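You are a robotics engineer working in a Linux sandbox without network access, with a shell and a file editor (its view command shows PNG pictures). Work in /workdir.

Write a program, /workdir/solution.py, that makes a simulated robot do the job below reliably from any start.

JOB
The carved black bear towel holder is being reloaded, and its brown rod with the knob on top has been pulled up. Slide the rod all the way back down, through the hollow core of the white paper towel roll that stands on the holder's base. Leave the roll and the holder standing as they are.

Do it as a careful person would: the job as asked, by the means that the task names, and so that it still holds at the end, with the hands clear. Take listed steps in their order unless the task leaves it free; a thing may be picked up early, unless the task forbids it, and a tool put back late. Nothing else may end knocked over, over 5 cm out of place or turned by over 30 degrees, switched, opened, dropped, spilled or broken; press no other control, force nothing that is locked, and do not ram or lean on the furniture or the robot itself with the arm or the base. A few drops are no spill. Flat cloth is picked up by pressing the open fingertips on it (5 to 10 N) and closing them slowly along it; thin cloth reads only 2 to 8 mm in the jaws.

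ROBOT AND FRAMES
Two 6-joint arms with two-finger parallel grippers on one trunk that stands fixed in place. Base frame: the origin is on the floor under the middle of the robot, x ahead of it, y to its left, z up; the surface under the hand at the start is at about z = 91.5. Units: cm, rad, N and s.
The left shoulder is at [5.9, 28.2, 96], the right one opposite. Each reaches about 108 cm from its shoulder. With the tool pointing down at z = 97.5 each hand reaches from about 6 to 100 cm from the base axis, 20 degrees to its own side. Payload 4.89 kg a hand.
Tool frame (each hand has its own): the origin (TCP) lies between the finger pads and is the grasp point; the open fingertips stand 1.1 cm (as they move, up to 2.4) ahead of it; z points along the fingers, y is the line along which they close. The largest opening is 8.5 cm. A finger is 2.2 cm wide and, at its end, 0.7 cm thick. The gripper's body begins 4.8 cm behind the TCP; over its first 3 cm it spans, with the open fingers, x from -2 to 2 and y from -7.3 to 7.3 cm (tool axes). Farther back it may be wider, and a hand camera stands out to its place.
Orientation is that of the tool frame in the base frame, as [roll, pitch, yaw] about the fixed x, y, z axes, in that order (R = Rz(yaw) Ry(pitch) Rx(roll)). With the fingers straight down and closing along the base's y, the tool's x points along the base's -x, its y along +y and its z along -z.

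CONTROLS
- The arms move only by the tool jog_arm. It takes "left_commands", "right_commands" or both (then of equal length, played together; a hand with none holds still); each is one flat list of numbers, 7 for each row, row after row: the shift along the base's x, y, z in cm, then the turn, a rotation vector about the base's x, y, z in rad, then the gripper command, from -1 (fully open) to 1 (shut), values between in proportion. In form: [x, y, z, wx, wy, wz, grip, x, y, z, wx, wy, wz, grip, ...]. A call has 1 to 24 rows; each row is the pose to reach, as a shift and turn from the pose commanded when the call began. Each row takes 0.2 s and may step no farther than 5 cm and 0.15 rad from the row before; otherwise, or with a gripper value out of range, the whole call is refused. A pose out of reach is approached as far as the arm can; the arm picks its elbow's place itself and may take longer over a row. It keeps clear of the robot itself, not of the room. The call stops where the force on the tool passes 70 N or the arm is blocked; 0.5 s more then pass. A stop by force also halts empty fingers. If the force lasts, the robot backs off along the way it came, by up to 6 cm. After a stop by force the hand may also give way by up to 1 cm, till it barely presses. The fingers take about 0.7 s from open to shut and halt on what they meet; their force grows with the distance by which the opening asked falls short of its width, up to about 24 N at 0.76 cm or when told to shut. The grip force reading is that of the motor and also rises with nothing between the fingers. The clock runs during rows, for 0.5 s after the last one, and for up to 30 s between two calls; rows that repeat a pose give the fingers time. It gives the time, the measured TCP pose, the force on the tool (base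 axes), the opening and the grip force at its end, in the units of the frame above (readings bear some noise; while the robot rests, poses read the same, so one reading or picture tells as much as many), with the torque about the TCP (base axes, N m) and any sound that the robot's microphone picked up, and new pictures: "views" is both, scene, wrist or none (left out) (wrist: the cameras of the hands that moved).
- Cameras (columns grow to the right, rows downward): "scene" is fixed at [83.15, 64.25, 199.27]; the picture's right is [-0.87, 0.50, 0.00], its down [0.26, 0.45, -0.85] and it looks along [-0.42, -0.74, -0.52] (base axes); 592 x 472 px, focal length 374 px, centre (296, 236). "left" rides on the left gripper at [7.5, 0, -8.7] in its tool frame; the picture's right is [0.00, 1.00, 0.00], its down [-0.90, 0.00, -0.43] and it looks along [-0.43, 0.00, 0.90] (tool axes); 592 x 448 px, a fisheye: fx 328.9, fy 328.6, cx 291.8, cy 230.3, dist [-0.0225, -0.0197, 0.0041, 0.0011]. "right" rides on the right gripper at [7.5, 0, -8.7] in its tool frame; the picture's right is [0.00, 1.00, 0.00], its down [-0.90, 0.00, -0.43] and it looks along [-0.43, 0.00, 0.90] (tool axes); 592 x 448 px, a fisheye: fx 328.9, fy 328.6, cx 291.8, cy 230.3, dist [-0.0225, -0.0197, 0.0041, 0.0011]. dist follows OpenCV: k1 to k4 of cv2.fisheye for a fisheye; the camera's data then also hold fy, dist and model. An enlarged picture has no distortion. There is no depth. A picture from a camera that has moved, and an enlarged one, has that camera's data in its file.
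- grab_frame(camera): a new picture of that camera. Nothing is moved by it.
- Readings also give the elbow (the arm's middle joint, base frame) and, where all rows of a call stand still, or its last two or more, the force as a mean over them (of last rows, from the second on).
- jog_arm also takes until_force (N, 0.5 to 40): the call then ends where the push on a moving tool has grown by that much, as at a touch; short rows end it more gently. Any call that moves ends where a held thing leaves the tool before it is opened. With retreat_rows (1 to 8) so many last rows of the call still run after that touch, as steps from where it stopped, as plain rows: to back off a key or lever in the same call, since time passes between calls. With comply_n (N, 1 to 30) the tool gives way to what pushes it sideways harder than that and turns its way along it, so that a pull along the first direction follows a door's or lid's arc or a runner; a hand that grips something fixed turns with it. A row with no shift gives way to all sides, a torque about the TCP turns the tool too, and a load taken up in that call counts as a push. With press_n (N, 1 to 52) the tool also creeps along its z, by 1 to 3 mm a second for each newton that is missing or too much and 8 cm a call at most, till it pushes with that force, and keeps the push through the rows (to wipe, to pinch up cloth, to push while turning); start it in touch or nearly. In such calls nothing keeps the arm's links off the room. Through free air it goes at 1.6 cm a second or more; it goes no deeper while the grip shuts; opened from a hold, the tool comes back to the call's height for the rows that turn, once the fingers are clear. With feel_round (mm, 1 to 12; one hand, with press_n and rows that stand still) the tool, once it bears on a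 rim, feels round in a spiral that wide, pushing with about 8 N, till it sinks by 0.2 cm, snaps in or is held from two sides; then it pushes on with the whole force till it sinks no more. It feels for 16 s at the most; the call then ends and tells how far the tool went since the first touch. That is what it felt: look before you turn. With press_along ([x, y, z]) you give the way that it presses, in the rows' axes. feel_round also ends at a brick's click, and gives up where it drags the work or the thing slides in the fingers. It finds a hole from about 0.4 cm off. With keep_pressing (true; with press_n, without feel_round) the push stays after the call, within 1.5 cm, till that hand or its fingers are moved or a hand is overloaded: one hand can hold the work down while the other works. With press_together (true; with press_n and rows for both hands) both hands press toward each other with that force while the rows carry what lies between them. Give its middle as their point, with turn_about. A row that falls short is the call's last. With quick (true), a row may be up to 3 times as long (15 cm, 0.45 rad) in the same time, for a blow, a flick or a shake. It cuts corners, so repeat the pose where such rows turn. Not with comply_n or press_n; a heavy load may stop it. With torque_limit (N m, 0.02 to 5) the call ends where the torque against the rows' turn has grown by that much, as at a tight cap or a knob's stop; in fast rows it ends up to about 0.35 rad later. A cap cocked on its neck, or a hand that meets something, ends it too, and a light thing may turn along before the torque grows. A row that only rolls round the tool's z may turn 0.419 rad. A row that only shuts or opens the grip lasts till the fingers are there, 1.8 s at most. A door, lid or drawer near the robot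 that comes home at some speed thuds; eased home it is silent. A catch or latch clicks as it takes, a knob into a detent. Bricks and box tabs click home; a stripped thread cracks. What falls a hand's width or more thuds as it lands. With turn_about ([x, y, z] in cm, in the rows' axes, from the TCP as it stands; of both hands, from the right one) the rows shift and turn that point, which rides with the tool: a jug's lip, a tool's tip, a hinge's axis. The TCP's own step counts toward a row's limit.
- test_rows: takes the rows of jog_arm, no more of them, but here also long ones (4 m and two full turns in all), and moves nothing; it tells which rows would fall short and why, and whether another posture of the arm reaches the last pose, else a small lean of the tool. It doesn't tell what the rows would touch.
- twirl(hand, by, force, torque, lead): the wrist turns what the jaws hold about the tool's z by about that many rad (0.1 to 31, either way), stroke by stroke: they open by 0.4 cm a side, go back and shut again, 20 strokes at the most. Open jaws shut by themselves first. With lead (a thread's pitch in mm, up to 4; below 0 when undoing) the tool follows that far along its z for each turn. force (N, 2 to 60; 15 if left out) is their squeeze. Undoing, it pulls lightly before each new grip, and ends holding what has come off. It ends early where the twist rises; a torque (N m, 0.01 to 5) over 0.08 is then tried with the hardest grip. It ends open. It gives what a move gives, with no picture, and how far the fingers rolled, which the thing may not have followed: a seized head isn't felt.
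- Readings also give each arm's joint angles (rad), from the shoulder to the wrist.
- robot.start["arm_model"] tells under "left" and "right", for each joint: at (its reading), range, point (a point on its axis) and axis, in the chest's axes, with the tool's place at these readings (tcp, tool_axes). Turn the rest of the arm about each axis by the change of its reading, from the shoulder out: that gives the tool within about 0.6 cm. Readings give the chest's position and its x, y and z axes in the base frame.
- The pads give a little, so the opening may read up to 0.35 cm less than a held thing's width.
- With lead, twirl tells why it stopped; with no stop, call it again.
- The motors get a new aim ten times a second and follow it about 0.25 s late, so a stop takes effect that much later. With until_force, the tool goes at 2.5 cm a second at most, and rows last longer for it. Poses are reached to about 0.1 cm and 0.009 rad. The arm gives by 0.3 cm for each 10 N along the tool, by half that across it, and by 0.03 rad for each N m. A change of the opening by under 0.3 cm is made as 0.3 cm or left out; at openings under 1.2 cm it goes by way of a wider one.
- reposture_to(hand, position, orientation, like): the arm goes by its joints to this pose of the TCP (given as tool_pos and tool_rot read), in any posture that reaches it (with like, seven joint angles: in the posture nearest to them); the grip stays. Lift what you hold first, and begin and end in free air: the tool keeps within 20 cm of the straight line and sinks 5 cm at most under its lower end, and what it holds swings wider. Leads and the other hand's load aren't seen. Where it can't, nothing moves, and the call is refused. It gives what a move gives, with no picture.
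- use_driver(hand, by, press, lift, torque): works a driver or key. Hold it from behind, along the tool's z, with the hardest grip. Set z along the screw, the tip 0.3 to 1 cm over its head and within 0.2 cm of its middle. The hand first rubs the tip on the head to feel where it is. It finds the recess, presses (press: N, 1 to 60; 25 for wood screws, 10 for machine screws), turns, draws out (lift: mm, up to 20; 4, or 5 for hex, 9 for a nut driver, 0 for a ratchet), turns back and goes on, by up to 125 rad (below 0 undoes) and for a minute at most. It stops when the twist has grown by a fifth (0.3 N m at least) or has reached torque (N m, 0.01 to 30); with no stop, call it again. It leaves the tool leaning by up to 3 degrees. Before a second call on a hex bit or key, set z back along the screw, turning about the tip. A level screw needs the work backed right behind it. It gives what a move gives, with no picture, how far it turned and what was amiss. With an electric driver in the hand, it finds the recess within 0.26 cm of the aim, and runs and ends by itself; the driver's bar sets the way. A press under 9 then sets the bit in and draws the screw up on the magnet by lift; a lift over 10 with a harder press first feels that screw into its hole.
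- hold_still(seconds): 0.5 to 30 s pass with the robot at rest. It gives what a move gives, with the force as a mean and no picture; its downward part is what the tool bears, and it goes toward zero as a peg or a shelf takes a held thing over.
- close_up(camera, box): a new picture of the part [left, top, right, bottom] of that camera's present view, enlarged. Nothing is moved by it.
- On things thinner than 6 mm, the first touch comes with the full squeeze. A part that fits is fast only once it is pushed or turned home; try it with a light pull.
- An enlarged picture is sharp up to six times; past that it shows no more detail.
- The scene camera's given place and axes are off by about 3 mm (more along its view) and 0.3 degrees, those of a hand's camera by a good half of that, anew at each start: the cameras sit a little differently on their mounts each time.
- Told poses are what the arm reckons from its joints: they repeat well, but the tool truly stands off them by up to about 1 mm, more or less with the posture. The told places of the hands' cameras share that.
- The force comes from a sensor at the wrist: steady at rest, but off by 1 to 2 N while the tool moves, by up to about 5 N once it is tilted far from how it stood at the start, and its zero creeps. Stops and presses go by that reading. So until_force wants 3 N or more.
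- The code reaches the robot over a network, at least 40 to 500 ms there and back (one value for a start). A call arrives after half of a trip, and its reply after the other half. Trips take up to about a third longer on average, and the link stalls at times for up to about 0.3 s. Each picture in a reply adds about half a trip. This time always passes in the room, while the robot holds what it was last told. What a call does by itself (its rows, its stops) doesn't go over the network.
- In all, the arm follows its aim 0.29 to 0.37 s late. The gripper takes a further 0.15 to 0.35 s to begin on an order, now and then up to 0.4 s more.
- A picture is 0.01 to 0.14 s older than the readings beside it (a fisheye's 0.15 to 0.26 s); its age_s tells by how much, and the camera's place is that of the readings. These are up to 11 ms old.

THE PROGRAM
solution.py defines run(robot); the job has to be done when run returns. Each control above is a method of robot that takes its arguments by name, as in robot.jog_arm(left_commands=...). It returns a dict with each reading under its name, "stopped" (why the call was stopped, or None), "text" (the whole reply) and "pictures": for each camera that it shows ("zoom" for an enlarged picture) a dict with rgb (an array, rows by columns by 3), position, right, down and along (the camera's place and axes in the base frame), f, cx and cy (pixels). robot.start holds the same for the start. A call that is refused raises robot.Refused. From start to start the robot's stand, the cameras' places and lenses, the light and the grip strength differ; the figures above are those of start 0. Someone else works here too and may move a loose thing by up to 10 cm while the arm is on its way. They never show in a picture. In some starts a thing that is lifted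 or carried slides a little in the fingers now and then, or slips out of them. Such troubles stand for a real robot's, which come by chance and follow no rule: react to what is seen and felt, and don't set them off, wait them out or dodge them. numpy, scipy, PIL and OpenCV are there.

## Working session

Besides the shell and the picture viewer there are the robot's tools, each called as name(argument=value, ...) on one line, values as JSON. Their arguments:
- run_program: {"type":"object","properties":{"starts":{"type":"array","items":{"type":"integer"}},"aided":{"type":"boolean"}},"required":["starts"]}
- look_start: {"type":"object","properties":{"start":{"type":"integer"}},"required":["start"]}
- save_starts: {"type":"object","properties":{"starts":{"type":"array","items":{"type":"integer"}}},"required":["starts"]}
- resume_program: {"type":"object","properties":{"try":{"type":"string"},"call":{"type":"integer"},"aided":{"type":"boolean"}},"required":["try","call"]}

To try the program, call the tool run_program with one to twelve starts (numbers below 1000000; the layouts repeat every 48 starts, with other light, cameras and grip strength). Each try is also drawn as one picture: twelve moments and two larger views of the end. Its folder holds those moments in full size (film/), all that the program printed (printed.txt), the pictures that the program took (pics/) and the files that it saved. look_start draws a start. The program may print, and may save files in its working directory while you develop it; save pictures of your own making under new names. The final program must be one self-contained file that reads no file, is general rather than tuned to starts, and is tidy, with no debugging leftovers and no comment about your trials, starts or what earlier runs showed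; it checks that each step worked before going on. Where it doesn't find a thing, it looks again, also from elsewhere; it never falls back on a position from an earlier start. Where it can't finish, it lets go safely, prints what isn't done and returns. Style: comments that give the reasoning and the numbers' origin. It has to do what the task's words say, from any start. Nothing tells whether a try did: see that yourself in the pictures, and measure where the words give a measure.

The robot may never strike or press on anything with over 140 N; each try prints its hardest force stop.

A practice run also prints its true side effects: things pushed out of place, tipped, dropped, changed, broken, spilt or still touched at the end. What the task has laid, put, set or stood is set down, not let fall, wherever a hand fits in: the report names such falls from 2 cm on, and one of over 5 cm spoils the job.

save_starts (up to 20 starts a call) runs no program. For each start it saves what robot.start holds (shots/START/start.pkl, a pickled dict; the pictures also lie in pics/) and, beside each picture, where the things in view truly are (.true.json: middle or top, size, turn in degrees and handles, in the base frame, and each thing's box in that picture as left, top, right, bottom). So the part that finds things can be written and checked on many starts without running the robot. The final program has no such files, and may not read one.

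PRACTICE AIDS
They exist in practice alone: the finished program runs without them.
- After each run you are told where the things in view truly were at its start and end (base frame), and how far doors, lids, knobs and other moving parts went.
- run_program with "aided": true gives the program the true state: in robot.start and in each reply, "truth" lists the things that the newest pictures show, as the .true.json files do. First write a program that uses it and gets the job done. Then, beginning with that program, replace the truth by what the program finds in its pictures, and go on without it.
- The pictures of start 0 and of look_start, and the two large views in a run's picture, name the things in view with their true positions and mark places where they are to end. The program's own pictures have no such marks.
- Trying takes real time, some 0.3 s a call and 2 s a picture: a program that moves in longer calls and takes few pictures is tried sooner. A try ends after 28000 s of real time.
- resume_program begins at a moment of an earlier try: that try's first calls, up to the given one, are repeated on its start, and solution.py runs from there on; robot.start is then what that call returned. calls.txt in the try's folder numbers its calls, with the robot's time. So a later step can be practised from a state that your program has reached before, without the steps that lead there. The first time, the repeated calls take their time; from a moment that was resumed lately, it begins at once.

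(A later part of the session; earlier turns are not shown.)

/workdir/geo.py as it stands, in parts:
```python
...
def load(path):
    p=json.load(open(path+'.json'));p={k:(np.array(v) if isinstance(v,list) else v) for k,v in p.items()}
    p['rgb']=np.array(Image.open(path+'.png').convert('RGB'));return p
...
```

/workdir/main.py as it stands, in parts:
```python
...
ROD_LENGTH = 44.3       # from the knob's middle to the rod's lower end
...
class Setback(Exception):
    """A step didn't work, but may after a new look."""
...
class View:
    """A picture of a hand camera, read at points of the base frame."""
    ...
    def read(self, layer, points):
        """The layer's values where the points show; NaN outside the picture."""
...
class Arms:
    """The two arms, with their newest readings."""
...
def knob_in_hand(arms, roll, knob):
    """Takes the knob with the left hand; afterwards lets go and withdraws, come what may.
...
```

View /workdir/runs/010_start41/film.png

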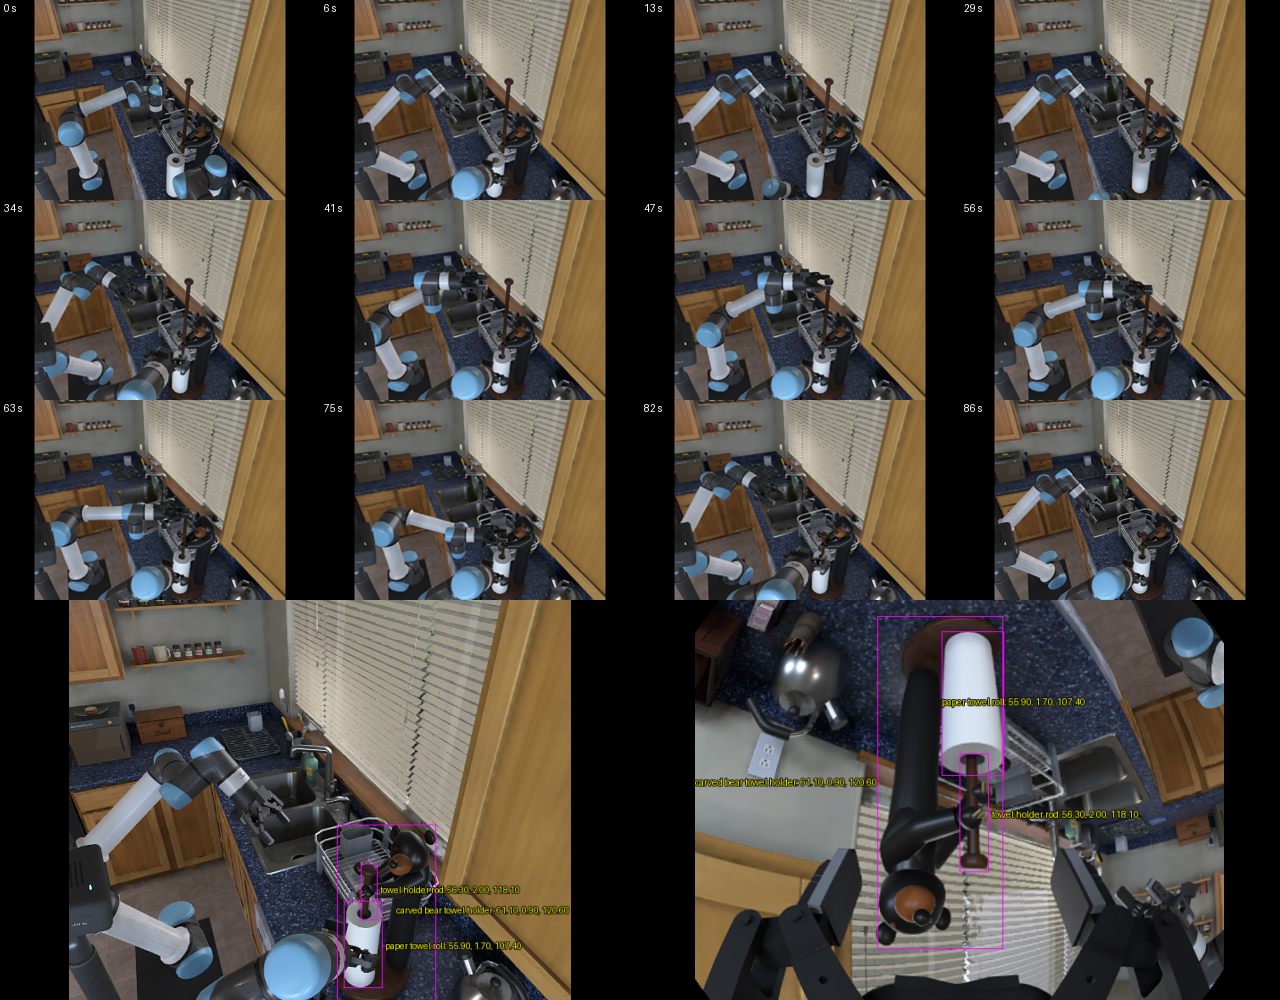

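```bash
cd /workdir && cut -c1-200 runs/010_start41/calls.txt; ls runs/010_start41; cat summ.py
```

```text
1 3.6 s jog_arm
2 3.9 s grab_frame
3 4.2 s grab_frame
4 6.5 s jog_arm
5 6.7 s grab_frame
6 7.1 s grab_frame
7 10.6 s jog_arm
8 10.8 s grab_frame
9 13.3 s jog_arm
10 13.6 s grab_frame
11 17.5 s jog_arm
12 17.9 s grab_frame
13 21.8 s jog_arm
14 22.0 s grab_frame
15 24.1 s jog_arm
16 24.4 s grab_frame
17 26.4 s jog_arm
18 28.8 s jog_arm
19 31.7 s jog_arm
20 33.8 s jog_arm
21 34.0 s grab_frame
22 34.4 s grab_frame
23 36.7 s jog_arm
24 36.9 s grab_frame
25 37.3 s grab_frame
26 40.8 s jog_arm
27 41.1 s grab_frame
28 41.5 s grab_frame
29 47.0 s jog_arm
30 47.3 s grab_frame
31 50.6 s jog_arm
32 50.8 s grab_frame
33 56.3 s jog_arm
34 62.6 s jog_arm
35 69.0 s jog_arm
36 72.6 s jog_arm
37 75.3 s jog_arm
38 77.2 s jog_arm
39 80.1 s jog_arm
40 82.3 s jog_arm
41 82.5 s grab_frame
42 83.0 s grab_frame
43 85.2 s jog_arm
44 85.5 s grab_frame
45 85.9 s grab_frame
calls.txt
film
film.png
pics
printed.txt
solution.py
import pickle,json,sys,numpy as np
from PIL import Image
for i in range(40):
    try: s=pickle.load(open(f'shots/{i}/start.pkl','rb'))
    except: continue
    T={}
    for c in ['scene','left','right']:
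        for t in json.load(open(f'shots/{i}/pics/000_{c}.true.json'))['things']: T.setdefault(t['name'],t)
    r=T.get('towel holder rod',{});p=T.get('paper towel roll',{});h=T.get('carved bear towel holder',{})
    print(i,'rod',r.get('centre'),r.get('handles'),r.get('now'),'roll',p.get('centre'),p.get('size'),'hold',h.get('centre'),h.get('size'),h.get('yaw'),'cam',s['pictures']['scene']['position'],s['pictures']['scene']['f'],s['left_tool_pos'])
```

run_program(starts=[42,43,44,45,46,47,101,202,303,404])

```text
start 42: the program ran to its end; ended at 78 s after 45 calls; force stops 0; side effects: none; picture: runs/011_start42/film.png
truly, at the start (base frame, cm): towel holder rod middle [56.5, 2.2, 149.0], slid to 30.91 (shut 0.0, open 31.0); paper towel roll middle [51.7, 1.0, 107.4], turned -90.0 degrees; carved bear towel holder middle [61.2, 1.0, 120.6], turned -90.0 degrees; wooden match middle [72.5, -30.4, 97.7], turned -90.0 degrees; wooden match middle [73.6, -28.3, 97.7], turned 27.0 degrees; wooden match middle [73.6, -29.7, 97.7], turned -27.0 degrees; glass baking dish middle [75.5, 30.5, 99.5], turned -90.0 degrees; ice cream scoop middle [75.5, 30.5, 98.5], turned -90.0 degrees; small matchbox middle [71.5, -39.3, 96.7], turned -90.0 degrees; small matchbox tray middle [71.5, -39.3, 96.5], slid to 0.0 (shut 0.0, open 3.8); match holder middle [72.5, -29.0, 95.6], turned -90.0 degrees; large matchbox middle [70.5, -39.5, 93.9], turned -90.0 degrees; large matchbox tray middle [70.5, -39.5, 93.3], slid to 0.0 (shut 0.0, open 7.7); iron dish middle [70.5, -39.5, 92.2], turned -90.0 degrees; dish rack middle [78.5, 35.5, 99.3], turned -90.0 degrees; whistling kettle lid middle [85.0, -22.5, 105.0], turned -82.0 degrees
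truly, at the end (base frame, cm): towel holder rod middle [56.4, 2.0, 118.1], slid to -0.0 (shut 0.0, open 31.0); paper towel roll middle [56.0, 1.7, 107.4], turned -94.0 degrees; carved bear towel holder middle [61.1, 0.9, 120.6], turned -89.0 degrees
truly, parts that move: towel holder rod slides from 0 (shut) to 310 (open) mm: 309.1 at the start, -0 to 309.1 on the way, -0 at the end; small matchbox tray slides from 0 (shut) to 38 (open) mm: 0 at the start, 0 to 0 on the way, 0 at the end; large matchbox tray slides from 0 (shut) to 77 (open) mm: 0 at the start, 0 to 0 on the way, 0 at the end; cup cabinet left door turns from 0 (shut) to 105 (open) degrees: 0 at the start, 0 to 0 on the way, 0 at the end; dish cabinet left drawer slides from 0 (shut) to 424 (open) mm: 0 at the start, 0 to 0 on the way, 0 at the end; dishwasher start button slides from 0 (shut) to 2 (open) mm: -0 at the start, -0 to -0 on the way, -0 at the end; dishwasher cancel button slides from 0 (shut) to 2 (open) mm: -0 at the start, -0 to -0 on the way, -0 at the end; dishwasher heated dry button slides from 0 (shut) to 2 (open) mm: -0 at the start, -0 to -0 on the way, -0 at the end
The rod is 4.8 cm off the core's middle, its end 29.8 cm over the base.
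The rod is 0.5 cm off the core's middle, its end 29.7 cm over the base.
The rod is 0.6 cm off the core's middle, its end -1.1 cm over the base.
Done: the rod is all the way down in the roll's core, and the hands are clear.

start 43: the program ran to its end; ended at 91 s after 45 calls; force stops 0; side effects: none; picture: runs/011_start43/film.png
truly, at the start (base frame, cm): towel holder rod middle [56.5, 2.2, 149.0], slid to 30.91 (shut 0.0, open 31.0); paper towel roll middle [51.7, 1.0, 107.4], turned -90.0 degrees; carved bear towel holder middle [61.2, 1.0, 120.6], turned -90.0 degrees; wooden match middle [72.5, -27.6, 97.7], turned 90.0 degrees; wooden match middle [72.5, -30.4, 97.7], turned -90.0 degrees; wooden match middle [73.6, -28.3, 97.7], turned 27.0 degrees; wooden match middle [73.6, -29.7, 97.7], turned -27.0 degrees; glass baking dish middle [75.5, 30.5, 99.5], turned -90.0 degrees; ice cream scoop middle [75.5, 30.5, 98.5], turned -90.0 degrees; small matchbox middle [71.5, -39.3, 96.7], turned -90.0 degrees; small matchbox tray middle [71.5, -39.3, 96.5], slid to 0.0 (shut 0.0, open 3.8); match holder middle [72.5, -29.0, 95.6], turned -90.0 degrees; large matchbox middle [70.5, -39.5, 93.9], turned -90.0 degrees; large matchbox tray middle [70.5, -39.5, 93.3], slid to 0.0 (shut 0.0, open 7.7); iron dish middle [70.5, -39.5, 92.2], turned -90.0 degrees; dish rack middle [78.5, 35.5, 99.3], turned -90.0 degrees
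truly, at the end (base frame, cm): towel holder rod middle [56.3, 2.0, 118.1], slid to -0.0 (shut 0.0, open 31.0); paper towel roll middle [56.0, 1.8, 107.4], turned -93.0 degrees; carved bear towel holder middle [61.1, 0.9, 120.6], turned -89.0 degrees
truly, parts that move: towel holder rod slides from 0 (shut) to 310 (open) mm: 309.1 at the start, -0 to 309.1 on the way, -0 at the end; small matchbox tray slides from 0 (shut) to 38 (open) mm: 0 at the start, 0 to 0 on the way, 0 at the end; large matchbox tray slides from 0 (shut) to 77 (open) mm: 0 at the start, 0 to 0 on the way, 0 at the end; cup cabinet left door turns from 0 (shut) to 105 (open) degrees: 0 at the start, 0 to 0 on the way, 0 at the end; dish cabinet left drawer slides from 0 (shut) to 424 (open) mm: 0 at the start, 0 to 0 on the way, 0 at the end; dishwasher start button slides from 0 (shut) to 2 (open) mm: -0 at the start, -0 to -0 on the way, -0 at the end; dishwasher cancel button slides from 0 (shut) to 2 (open) mm: -0 at the start, -0 to -0 on the way, -0 at the end; dreamcatcher turns from -60 (shut) to 60 (open) degrees: 0 at the start, 0 to 0 on the way, 0 at the end
The rod is 5.0 cm off the core's middle, its end 29.7 cm over the base.
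The rod is 0.4 cm off the core's middle, its end 29.7 cm over the base.
The rod is 0.6 cm off the core's middle, its end -1.1 cm over the base.
Done: the rod is all the way down in the roll's core, and the hands are clear.

start 44: the program ran to its end; ended at 79 s after 45 calls; force stops 0; side effects: none; picture: runs/011_start44/film.png
truly, at the start (base frame, cm): towel holder rod middle [56.5, 2.2, 149.0], slid to 30.91 (shut 0.0, open 31.0); paper towel roll middle [51.7, 1.0, 107.4], turned -90.0 degrees; carved bear towel holder middle [61.2, 1.0, 120.6], turned -90.0 degrees; wooden match middle [72.5, -27.6, 97.7], turned 90.0 degrees; wooden match middle [72.5, -30.4, 97.7], turned -90.0 degrees; wooden match middle [73.6, -28.3, 97.7], turned 27.0 degrees; wooden match middle [73.6, -29.7, 97.7], turned -27.0 degrees; glass baking dish middle [75.5, 30.5, 99.5], turned -90.0 degrees; ice cream scoop middle [75.5, 30.5, 98.5], turned -90.0 degrees; small matchbox middle [71.5, -39.3, 96.7], turned -90.0 degrees; small matchbox tray middle [71.5, -39.3, 96.5], slid to 0.0 (shut 0.0, open 3.8); match holder middle [72.5, -29.0, 95.6], turned -90.0 degrees; large matchbox middle [70.5, -39.5, 93.9], turned -90.0 degrees; large matchbox tray middle [70.5, -39.5, 93.3], slid to 0.0 (shut 0.0, open 7.7); iron dish middle [70.5, -39.5, 92.2], turned -90.0 degrees; dish rack middle [78.5, 35.5, 99.3], turned -90.0 degrees
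truly, at the end (base frame, cm): towel holder rod middle [56.3, 1.9, 118.1], slid to -0.0 (shut 0.0, open 31.0); paper towel roll middle [55.9, 1.6, 107.4], turned -94.0 degrees; carved bear towel holder middle [61.1, 0.8, 120.6], turned -89.0 degrees
truly, parts that move: towel holder rod slides from 0 (shut) to 310 (open) mm: 309.1 at the start, -0 to 309.1 on the way, -0 at the end; small matchbox tray slides from 0 (shut) to 38 (open) mm: 0 at the start, 0 to 0 on the way, 0 at the end; large matchbox tray slides from 0 (shut) to 77 (open) mm: 0 at the start, 0 to 0 on the way, 0 at the end; cup cabinet left door turns from 0 (shut) to 105 (open) degrees: 0 at the start, 0 to 0 on the way, 0 at the end; dish cabinet left drawer slides from 0 (shut) to 424 (open) mm: 0 at the start, 0 to 0 on the way, 0 at the end; dishwasher start button slides from 0 (shut) to 2 (open) mm: -0 at the start, -0 to -0 on the way, -0 at the end; dishwasher cancel button slides from 0 (shut) to 2 (open) mm: -0 at the start, -0 to -0 on the way, -0 at the end; dreamcatcher turns from -60 (shut) to 60 (open) degrees: 0 at the start, 0 to 0 on the way, 0 at the end
The rod is 4.9 cm off the core's middle, its end 30.0 cm over the base.
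The rod is 0.5 cm off the core's middle, its end 30.0 cm over the base.
The rod is 0.7 cm off the core's middle, its end -1.1 cm over the base.
Done: the rod is all the way down in the roll's core, and the hands are clear.

start 45: the program ran to its end; ended at 76 s after 45 calls; force stops 0; side effects: none; picture: runs/011_start45/film.png
truly, at the start (base frame, cm): towel holder rod middle [56.5, 2.2, 149.0], slid to 30.91 (shut 0.0, open 31.0); paper towel roll middle [51.7, 1.0, 107.4], turned -90.0 degrees; carved bear towel holder middle [61.2, 1.0, 120.6], turned -90.0 degrees; wooden match middle [72.5, -30.4, 97.7], turned -90.0 degrees; wooden match middle [73.6, -28.3, 97.7], turned 27.0 degrees; wooden match middle [73.6, -29.7, 97.7], turned -27.0 degrees; glass baking dish middle [75.5, 30.5, 99.5], turned -90.0 degrees; ice cream scoop middle [75.5, 30.5, 98.5], turned -90.0 degrees; small matchbox middle [71.5, -39.3, 96.7], turned -90.0 degrees; small matchbox tray middle [71.5, -39.3, 96.5], slid to 0.0 (shut 0.0, open 3.8); match holder middle [72.5, -29.0, 95.6], turned -90.0 degrees; large matchbox middle [70.5, -39.5, 93.9], turned -90.0 degrees; large matchbox tray middle [70.5, -39.5, 93.3], slid to 0.0 (shut 0.0, open 7.7); iron dish middle [70.5, -39.5, 92.2], turned -90.0 degrees; dish rack middle [78.5, 35.5, 99.3], turned -90.0 degrees; whistling kettle lid middle [85.0, -22.5, 105.0], turned -82.0 degrees
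truly, at the end (base frame, cm): towel holder rod middle [56.4, 2.1, 118.1], slid to -0.0 (shut 0.0, open 31.0); paper towel roll middle [55.8, 1.9, 107.4], turned -94.0 degrees; carved bear towel holder middle [61.1, 0.9, 120.6], turned -89.0 degrees
truly, parts that move: towel holder rod slides from 0 (shut) to 310 (open) mm: 309.1 at the start, -0 to 309.1 on the way, -0 at the end; small matchbox tray slides from 0 (shut) to 38 (open) mm: 0 at the start, 0 to 0 on the way, 0 at the end; large matchbox tray slides from 0 (shut) to 77 (open) mm: 0 at the start, 0 to 0 on the way, 0 at the end; cup cabinet left door turns from 0 (shut) to 105 (open) degrees: 0 at the start, 0 to 0 on the way, 0 at the end; dish cabinet left drawer slides from 0 (shut) to 424 (open) mm: 0 at the start, 0 to 0 on the way, 0 at the end; dishwasher start button slides from 0 (shut) to 2 (open) mm: -0 at the start, -0 to -0 on the way, -0 at the end; dishwasher cancel button slides from 0 (shut) to 2 (open) mm: -0 at the start, -0 to -0 on the way, -0 at the end; dreamcatcher turns from -60 (shut) to 60 (open) degrees: 0 at the start, 0 to 0 on the way, 0 at the end
The rod is 4.8 cm off the core's middle, its end 30.0 cm over the base.
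The rod is 0.5 cm off the core's middle, its end 30.0 cm over the base.
The rod is 0.7 cm off the core's middle, its end -1.0 cm over the base.
Done: the rod is all the way down in the roll's core, and the hands are clear.

start 46: the program ran to its end; ended at 88 s after 45 calls; force stops 0; side effects: none; picture: runs/011_start46/film.png
truly, at the start (base frame, cm): towel holder rod middle [56.5, 2.2, 149.0], slid to 30.91 (shut 0.0, open 31.0); paper towel roll middle [51.7, 1.0, 107.4], turned -90.0 degrees; carved bear towel holder middle [61.2, 1.0, 120.6], turned -90.0 degrees; wooden match middle [72.5, -27.6, 97.7], turned 90.0 degrees; wooden match middle [72.5, -30.4, 97.7], turned -90.0 degrees; wooden match middle [73.6, -28.3, 97.7], turned 27.0 degrees; wooden match middle [73.6, -29.7, 97.7], turned -27.0 degrees; glass baking dish middle [75.5, 30.5, 99.5], turned -90.0 degrees; ice cream scoop middle [75.5, 30.5, 98.5], turned -90.0 degrees; small matchbox middle [71.5, -39.3, 96.7], turned -90.0 degrees; small matchbox tray middle [71.5, -39.3, 96.5], slid to 0.0 (shut 0.0, open 3.8); match holder middle [72.5, -29.0, 95.6], turned -90.0 degrees; large matchbox middle [70.5, -39.5, 93.9], turned -90.0 degrees; large matchbox tray middle [70.5, -39.5, 93.3], slid to 0.0 (shut 0.0, open 7.7); iron dish middle [70.5, -39.5, 92.2], turned -90.0 degrees; dish rack middle [78.5, 35.5, 99.3], turned -90.0 degrees
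truly, at the end (base frame, cm): towel holder rod middle [56.4, 2.1, 118.1], slid to -0.0 (shut 0.0, open 31.0); paper towel roll middle [56.2, 1.9, 107.4], turned -94.0 degrees; carved bear towel holder middle [61.1, 0.9, 120.6], turned -89.0 degrees
truly, parts that move: towel holder rod slides from 0 (shut) to 310 (open) mm: 309.1 at the start, -0 to 309.1 on the way, -0 at the end; small matchbox tray slides from 0 (shut) to 38 (open) mm: 0 at the start, 0 to 0 on the way, 0 at the end; large matchbox tray slides from 0 (shut) to 77 (open) mm: 0 at the start, 0 to 0 on the way, 0 at the end; cup cabinet left door turns from 0 (shut) to 105 (open) degrees: 0 at the start, 0 to 0 on the way, 0 at the end; dish cabinet left drawer slides from 0 (shut) to 424 (open) mm: 0 at the start, 0 to 0 on the way, 0 at the end; dishwasher start button slides from 0 (shut) to 2 (open) mm: -0 at the start, -0 to -0 on the way, -0 at the end; dishwasher cancel button slides from 0 (shut) to 2 (open) mm: -0 at the start, -0 to -0 on the way, -0 at the end; dishwasher rinse button slides from 0 (shut) to 2 (open) mm: -0 at the start, -0 to -0 on the way, -0 at the end
The rod is 5.0 cm off the core's middle, its end 29.8 cm over the base.
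The rod is 0.4 cm off the core's middle, its end 29.7 cm over the base.
The rod is 0.5 cm off the core's middle, its end -1.0 cm over the base.
Done: the rod is all the way down in the roll's core, and the hands are clear.

start 47: the program ran to its end; ended at 91 s after 45 calls; force stops 0; side effects: none; picture: runs/011_start47/film.png
truly, at the start (base frame, cm): towel holder rod middle [56.5, 2.2, 149.0], slid to 30.91 (shut 0.0, open 31.0); paper towel roll middle [51.7, 1.0, 107.4], turned -90.0 degrees; carved bear towel holder middle [61.2, 1.0, 120.6], turned -90.0 degrees; wooden match middle [72.5, -27.6, 97.7], turned 90.0 degrees; wooden match middle [72.5, -30.4, 97.7], turned -90.0 degrees; wooden match middle [73.6, -28.3, 97.7], turned 27.0 degrees; wooden match middle [73.6, -29.7, 97.7], turned -27.0 degrees; glass baking dish middle [75.5, 30.5, 99.5], turned -90.0 degrees; ice cream scoop middle [75.5, 30.5, 98.5], turned -90.0 degrees; small matchbox middle [71.5, -39.3, 96.7], turned -90.0 degrees; small matchbox tray middle [71.5, -39.3, 96.5], slid to 0.0 (shut 0.0, open 3.8); match holder middle [72.5, -29.0, 95.6], turned -90.0 degrees; large matchbox middle [70.5, -39.5, 93.9], turned -90.0 degrees; large matchbox tray middle [70.5, -39.5, 93.3], slid to 0.0 (shut 0.0, open 7.7); iron dish middle [70.5, -39.5, 92.2], turned -90.0 degrees; dish rack middle [78.5, 35.5, 99.3], turned -90.0 degrees
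truly, at the end (base frame, cm): towel holder rod middle [56.4, 2.0, 118.1], slid to -0.0 (shut 0.0, open 31.0); paper towel roll middle [55.8, 1.7, 107.4], turned -93.0 degrees; carved bear towel holder middle [61.1, 0.9, 120.6], turned -89.0 degrees
truly, parts that move: towel holder rod slides from 0 (shut) to 310 (open) mm: 309.1 at the start, -0 to 309.1 on the way, -0 at the end; small matchbox tray slides from 0 (shut) to 38 (open) mm: 0 at the start, 0 to 0 on the way, 0 at the end; large matchbox tray slides from 0 (shut) to 77 (open) mm: 0 at the start, 0 to 0 on the way, 0 at the end; cup cabinet left door turns from 0 (shut) to 105 (open) degrees: 0 at the start, 0 to 0 on the way, 0 at the end; dish cabinet left drawer slides from 0 (shut) to 424 (open) mm: 0 at the start, 0 to 0 on the way, 0 at the end; dishwasher start button slides from 0 (shut) to 2 (open) mm: -0 at the start, -0 to -0 on the way, -0 at the end; dishwasher cancel button slides from 0 (shut) to 2 (open) mm: -0 at the start, -0 to -0 on the way, -0 at the end; dreamcatcher turns from -60 (shut) to 60 (open) degrees: 0 at the start, 0 to 0 on the way, 0 at the end
The rod is 4.8 cm off the core's middle, its end 30.2 cm over the base.
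The rod is 0.3 cm off the core's middle, its end 30.1 cm over the base.
The rod is 0.7 cm off the core's middle, its end -0.9 cm over the base.
Done: the rod is all the way down in the roll's core, and the hands are clear.

start 101: the program ran to its end; ended at 75 s after 45 calls; force stops 0; side effects: none; picture: runs/011_start101/film.png
truly, at the start (base frame, cm): towel holder rod middle [56.5, -2.8, 149.0], slid to 30.91 (shut 0.0, open 31.0); paper towel roll middle [51.7, -4.0, 107.4], turned -90.0 degrees; carved bear towel holder middle [61.2, -4.0, 120.6], turned -90.0 degrees; wooden match middle [71.4, -33.3, 97.7], turned 153.0 degrees; wooden match middle [71.4, -34.7, 97.7], turned -153.0 degrees; wooden match middle [72.5, -32.6, 97.7], turned 90.0 degrees; wooden match middle [72.5, -35.4, 97.7], turned -90.0 degrees; wooden match middle [73.6, -33.3, 97.7], turned 27.0 degrees; ice cream scoop middle [75.5, 25.5, 98.5], turned -90.0 degrees; wooden match middle [73.6, -34.7, 97.7], turned -27.0 degrees; glass baking dish middle [75.5, 25.5, 99.5], turned -90.0 degrees; match holder middle [72.5, -34.0, 95.6], turned -90.0 degrees; small matchbox middle [71.5, -44.3, 96.7], turned -90.0 degrees; dish rack middle [78.5, 30.5, 99.3], turned -90.0 degrees; large matchbox middle [70.5, -44.5, 93.9], turned -90.0 degrees; whistling kettle lid middle [85.0, -27.5, 105.0], turned -82.0 degrees
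truly, at the end (base frame, cm): towel holder rod middle [56.5, -2.7, 118.1], slid to -0.0 (shut 0.0, open 31.0); paper towel roll middle [55.7, -2.7, 107.4], turned -93.0 degrees; carved bear towel holder middle [61.2, -3.9, 120.6], turned -90.0 degrees
truly, parts that move: towel holder rod slides from 0 (shut) to 310 (open) mm: 309.1 at the start, -0 to 309.1 on the way, -0 at the end; cup cabinet left door turns from 0 (shut) to 105 (open) degrees: 0 at the start, 0 to 0 on the way, 0 at the end; small matchbox tray slides from 0 (shut) to 38 (open) mm: 0 at the start, 0 to 0 on the way, 0 at the end; large matchbox tray slides from 0 (shut) to 77 (open) mm: 0 at the start, 0 to 0 on the way, 0 at the end; dish cabinet left drawer slides from 0 (shut) to 424 (open) mm: 0 at the start, 0 to 0 on the way, 0 at the end; dishwasher start button slides from 0 (shut) to 2 (open) mm: -0 at the start, -0 to -0 on the way, -0 at the end; dishwasher cancel button slides from 0 (shut) to 2 (open) mm: -0 at the start, -0 to -0 on the way, -0 at the end; dishwasher heated dry button slides from 0 (shut) to 2 (open) mm: -0 at the start, -0 to -0 on the way, -0 at the end
The rod is 4.8 cm off the core's middle, its end 30.0 cm over the base.
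The rod is 0.7 cm off the core's middle, its end 30.1 cm over the base.
The rod is 0.8 cm off the core's middle, its end -1.2 cm over the base.
Done: the rod is all the way down in the roll's core, and the hands are clear.

start 202: the program ran to its end; ended at 86 s after 45 calls; force stops 0; side effects: none; picture: runs/011_start202/film.png
truly, at the start (base frame, cm): towel holder rod middle [56.5, -2.8, 149.0], slid to 30.91 (shut 0.0, open 31.0); paper towel roll middle [51.7, -4.0, 107.4], turned -90.0 degrees; carved bear towel holder middle [61.2, -4.0, 120.6], turned -90.0 degrees; wooden match middle [71.4, -33.3, 97.7], turned 153.0 degrees; wooden match middle [71.4, -34.7, 97.7], turned -153.0 degrees; wooden match middle [72.5, -35.4, 97.7], turned -90.0 degrees; wooden match middle [73.6, -33.3, 97.7], turned 27.0 degrees; ice cream scoop middle [75.5, 25.5, 98.5], turned -90.0 degrees; wooden match middle [73.6, -34.7, 97.7], turned -27.0 degrees; glass baking dish middle [75.5, 25.5, 99.5], turned -90.0 degrees; match holder middle [72.5, -34.0, 95.6], turned -90.0 degrees; small matchbox middle [71.5, -44.3, 96.7], turned -90.0 degrees; dish rack middle [78.5, 30.5, 99.3], turned -90.0 degrees; large matchbox middle [70.5, -44.5, 93.9], turned -90.0 degrees; whistling kettle lid middle [85.0, -27.5, 105.0], turned -82.0 degrees; large matchbox tray middle [70.5, -44.5, 93.3], slid to 0.0 (shut 0.0, open 7.7)
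truly, at the end (base frame, cm): towel holder rod middle [56.4, -3.0, 118.1], slid to -0.0 (shut 0.0, open 31.0); paper towel roll middle [56.0, -3.2, 107.4], turned -94.0 degrees; carved bear towel holder middle [61.1, -4.1, 120.6], turned -89.0 degrees
truly, parts that move: towel holder rod slides from 0 (shut) to 310 (open) mm: 309.1 at the start, -0 to 309.1 on the way, -0 at the end; large matchbox tray slides from 0 (shut) to 77 (open) mm: 0 at the start, 0 to 0 on the way, 0 at the end; cup cabinet left door turns from 0 (shut) to 105 (open) degrees: 0 at the start, 0 to 0 on the way, 0 at the end; small matchbox tray slides from 0 (shut) to 38 (open) mm: 0 at the start, 0 to 0 on the way, 0 at the end; dish cabinet left drawer slides from 0 (shut) to 424 (open) mm: 0 at the start, 0 to 0 on the way, 0 at the end; dishwasher start button slides from 0 (shut) to 2 (open) mm: -0 at the start, -0 to -0 on the way, -0 at the end; dishwasher cancel button slides from 0 (shut) to 2 (open) mm: -0 at the start, -0 to -0 on the way, -0 at the end; dishwasher heated dry button slides from 0 (shut) to 2 (open) mm: -0 at the start, -0 to -0 on the way, -0 at the end
The rod is 4.9 cm off the core's middle, its end 29.9 cm over the base.
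The rod is 0.5 cm off the core's middle, its end 29.8 cm over the base.
The rod is 0.7 cm off the core's middle, its end -0.9 cm over the base.
Done: the rod is all the way down in the roll's core, and the hands are clear.

start 303: the program ran to its end; ended at 91 s after 45 calls; force stops 0; side effects: none; picture: runs/011_start303/film.png
truly, at the start (base frame, cm): towel holder rod middle [56.5, -2.8, 149.0], slid to 30.91 (shut 0.0, open 31.0); paper towel roll middle [51.7, -4.0, 107.4], turned -90.0 degrees; carved bear towel holder middle [61.2, -4.0, 120.6], turned -90.0 degrees; wooden match middle [71.4, -33.3, 97.7], turned 153.0 degrees; wooden match middle [71.4, -34.7, 97.7], turned -153.0 degrees; wooden match middle [72.5, -32.6, 97.7], turned 90.0 degrees; wooden match middle [72.5, -35.4, 97.7], turned -90.0 degrees; wooden match middle [73.6, -33.3, 97.7], turned 27.0 degrees; ice cream scoop middle [75.5, 25.5, 98.5], turned -90.0 degrees; wooden match middle [73.6, -34.7, 97.7], turned -27.0 degrees; glass baking dish middle [75.5, 25.5, 99.5], turned -90.0 degrees; match holder middle [72.5, -34.0, 95.6], turned -90.0 degrees; small matchbox middle [71.5, -44.3, 96.7], turned -90.0 degrees; dish rack middle [78.5, 30.5, 99.3], turned -90.0 degrees; large matchbox middle [70.5, -44.5, 93.9], turned -90.0 degrees; whistling kettle lid middle [85.0, -27.5, 105.0], turned -82.0 degrees
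truly, at the end (base frame, cm): towel holder rod middle [56.4, -3.0, 118.1], slid to -0.0 (shut 0.0, open 31.0); paper towel roll middle [56.0, -3.1, 107.4], turned -93.0 degrees; carved bear towel holder middle [61.1, -4.1, 120.6], turned -89.0 degrees
truly, parts that move: towel holder rod slides from 0 (shut) to 310 (open) mm: 309.1 at the start, -0 to 309.1 on the way, -0 at the end; cup cabinet left door turns from 0 (shut) to 105 (open) degrees: 0 at the start, 0 to 0 on the way, 0 at the end; small matchbox tray slides from 0 (shut) to 38 (open) mm: 0 at the start, 0 to 0 on the way, 0 at the end; large matchbox tray slides from 0 (shut) to 77 (open) mm: 0 at the start, 0 to 0 on the way, 0 at the end; dishwasher start button slides from 0 (shut) to 2 (open) mm: -0 at the start, -0 to -0 on the way, -0 at the end; dishwasher cancel button slides from 0 (shut) to 2 (open) mm: -0 at the start, -0 to -0 on the way, -0 at the end; dishwasher heated dry button slides from 0 (shut) to 2 (open) mm: -0 at the start, -0 to -0 on the way, -0 at the end; dreamcatcher turns from -60 (shut) to 60 (open) degrees: 0 at the start, 0 to 0 on the way, 0 at the end
The rod is 5.0 cm off the core's middle, its end 29.9 cm over the base.
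The rod is 0.5 cm off the core's middle, its end 30.0 cm over the base.
The rod is 0.6 cm off the core's middle, its end -1.1 cm over the base.
Done: the rod is all the way down in the roll's core, and the hands are clear.

start 404: the program ran to its end; ended at 90 s after 45 calls; force stops 0; side effects: none; picture: runs/011_start404/film.png
truly, at the start (base frame, cm): towel holder rod middle [56.5, -2.8, 149.0], slid to 30.91 (shut 0.0, open 31.0); paper towel roll middle [51.7, -4.0, 107.4], turned -90.0 degrees; carved bear towel holder middle [61.2, -4.0, 120.6], turned -90.0 degrees; wooden match middle [71.4, -33.3, 97.7], turned 153.0 degrees; wooden match middle [71.4, -34.7, 97.7], turned -153.0 degrees; wooden match middle [72.5, -32.6, 97.7], turned 90.0 degrees; wooden match middle [72.5, -35.4, 97.7], turned -90.0 degrees; wooden match middle [73.6, -33.3, 97.7], turned 27.0 degrees; ice cream scoop middle [75.5, 25.5, 98.5], turned -90.0 degrees; wooden match middle [73.6, -34.7, 97.7], turned -27.0 degrees; glass baking dish middle [75.5, 25.5, 99.5], turned -90.0 degrees; match holder middle [72.5, -34.0, 95.6], turned -90.0 degrees; small matchbox middle [71.5, -44.3, 96.7], turned -90.0 degrees; dish rack middle [78.5, 30.5, 99.3], turned -90.0 degrees; large matchbox middle [70.5, -44.5, 93.9], turned -90.0 degrees; whistling kettle lid middle [85.0, -27.5, 105.0], turned -82.0 degrees
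truly, at the end (base frame, cm): towel holder rod middle [56.5, -2.8, 118.1], slid to -0.0 (shut 0.0, open 31.0); paper towel roll middle [56.0, -3.0, 107.4], turned -94.0 degrees; carved bear towel holder middle [61.2, -4.0, 120.6], turned -90.0 degrees
truly, parts that move: towel holder rod slides from 0 (shut) to 310 (open) mm: 309.1 at the start, -0 to 309.1 on the way, -0 at the end; cup cabinet left door turns from 0 (shut) to 105 (open) degrees: 0 at the start, 0 to 0 on the way, 0 at the end; small matchbox tray slides from 0 (shut) to 38 (open) mm: 0 at the start, 0 to 0 on the way, 0 at the end; large matchbox tray slides from 0 (shut) to 77 (open) mm: 0 at the start, 0 to 0 on the way, 0 at the end; dish cabinet left drawer slides from 0 (shut) to 424 (open) mm: 0 at the start, 0 to 0 on the way, 0 at the end; dishwasher start button slides from 0 (shut) to 2 (open) mm: -0 at the start, -0 to -0 on the way, -0 at the end; dishwasher cancel button slides from 0 (shut) to 2 (open) mm: -0 at the start, -0 to -0 on the way, -0 at the end; dishwasher heated dry button slides from 0 (shut) to 2 (open) mm: -0 at the start, -0 to -0 on the way, -0 at the end
The rod is 4.9 cm off the core's middle, its end 30.1 cm over the base.
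The rod is 0.5 cm off the core's middle, its end 30.0 cm over the base.
The rod is 0.7 cm off the core's middle, its end -1.1 cm over the base.
Done: the rod is all the way down in the roll's core, and the hands are clear.
```

```bash
cd /workdir && cat > mkfault.py <<'E'
import pickle,sys,numpy as np
faults=dict(a.split('=') for a in sys.argv[1:])
keys={tuple(np.round(pickle.load(open(f'shots/{s}/start.pkl','rb'))['pictures']['left']['position'],2).tolist()):f for s,f in faults.items()}
tail='''

_run,_survey,_find_roll,_slide,_check,_look=run,survey,find_roll,slide_end_to,check_unmoved,Arms.look
def run(robot):
    global survey,find_roll,slide_end_to,check_unmoved
    KEYS=%r
    here=np.array(robot.start['pictures']['left']['position'])
    fault=KEYS[min(KEYS,key=lambda k:np.linalg.norm(here-k))];print('FAULT',fault)
    n={'survey':0,'roll':0,'check':0};T={}
    def look(self,hand):
        o=self.robot.grab_frame(camera=hand);T.update({t['name']:t for t in o['truth']});return View(o['pictures'][hand])
    Arms.look=look
    stops=[158,151,145,143,140] if fault=='slip' else []
    def survey(arms):
        n['survey']+=1;n['roll']=0
        roll,knob=_survey(arms)
        r=np.array(T['paper towel roll']['centre']);k=np.array(T['towel holder rod']['handles'][0])
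        print('   true gap',(k-r)[:2].round(1),'knob z',k[2],'err',(knob-k).round(1),'looks',n['roll'])
        if fault=='short' and n['survey']<=2: knob=knob-[1.2,0,0]
        if fault=='plusy' and n['survey']==1: knob=knob+[0,1.4,0]
        if fault=='minusy' and n['survey']==1: knob=knob-[0,1.4,0]
        if fault=='low' and n['survey']==1:
            with knob_in_hand(arms,roll,knob): _slide(arms,roll.top+.6,.2)
            return survey(arms)
        return roll,knob
    def find_roll(pair):
        n['roll']+=1
        if fault=='look2' and n['roll']<2 or fault=='look3' and n['roll']<3 or fault=='blind': return None
        return _find_roll(pair)
    def slide_end_to(arms,height,step):
        if stops and height+ROD_LENGTH<stops[0]:
            _slide(arms,stops.pop(0)-ROD_LENGTH,1.0);raise Setback('let go on purpose')
        return _slide(arms,height,step)
    def check_unmoved(arms,w,roll):
        n['check']+=1
        if fault=='moved' and n['check'] in (1,3,6,8,11): raise Setback('fake move')
        return _check(arms,w,roll)
    _run(robot)
'''%keys
open('solution.py','w').write(open('main.py').read()+tail)
E
python3 mkfault.py 0=short 1=plusy 3=minusy 2=look2 8=look3 4=slip 5=low 6=moved
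```

```text
(no output)
```

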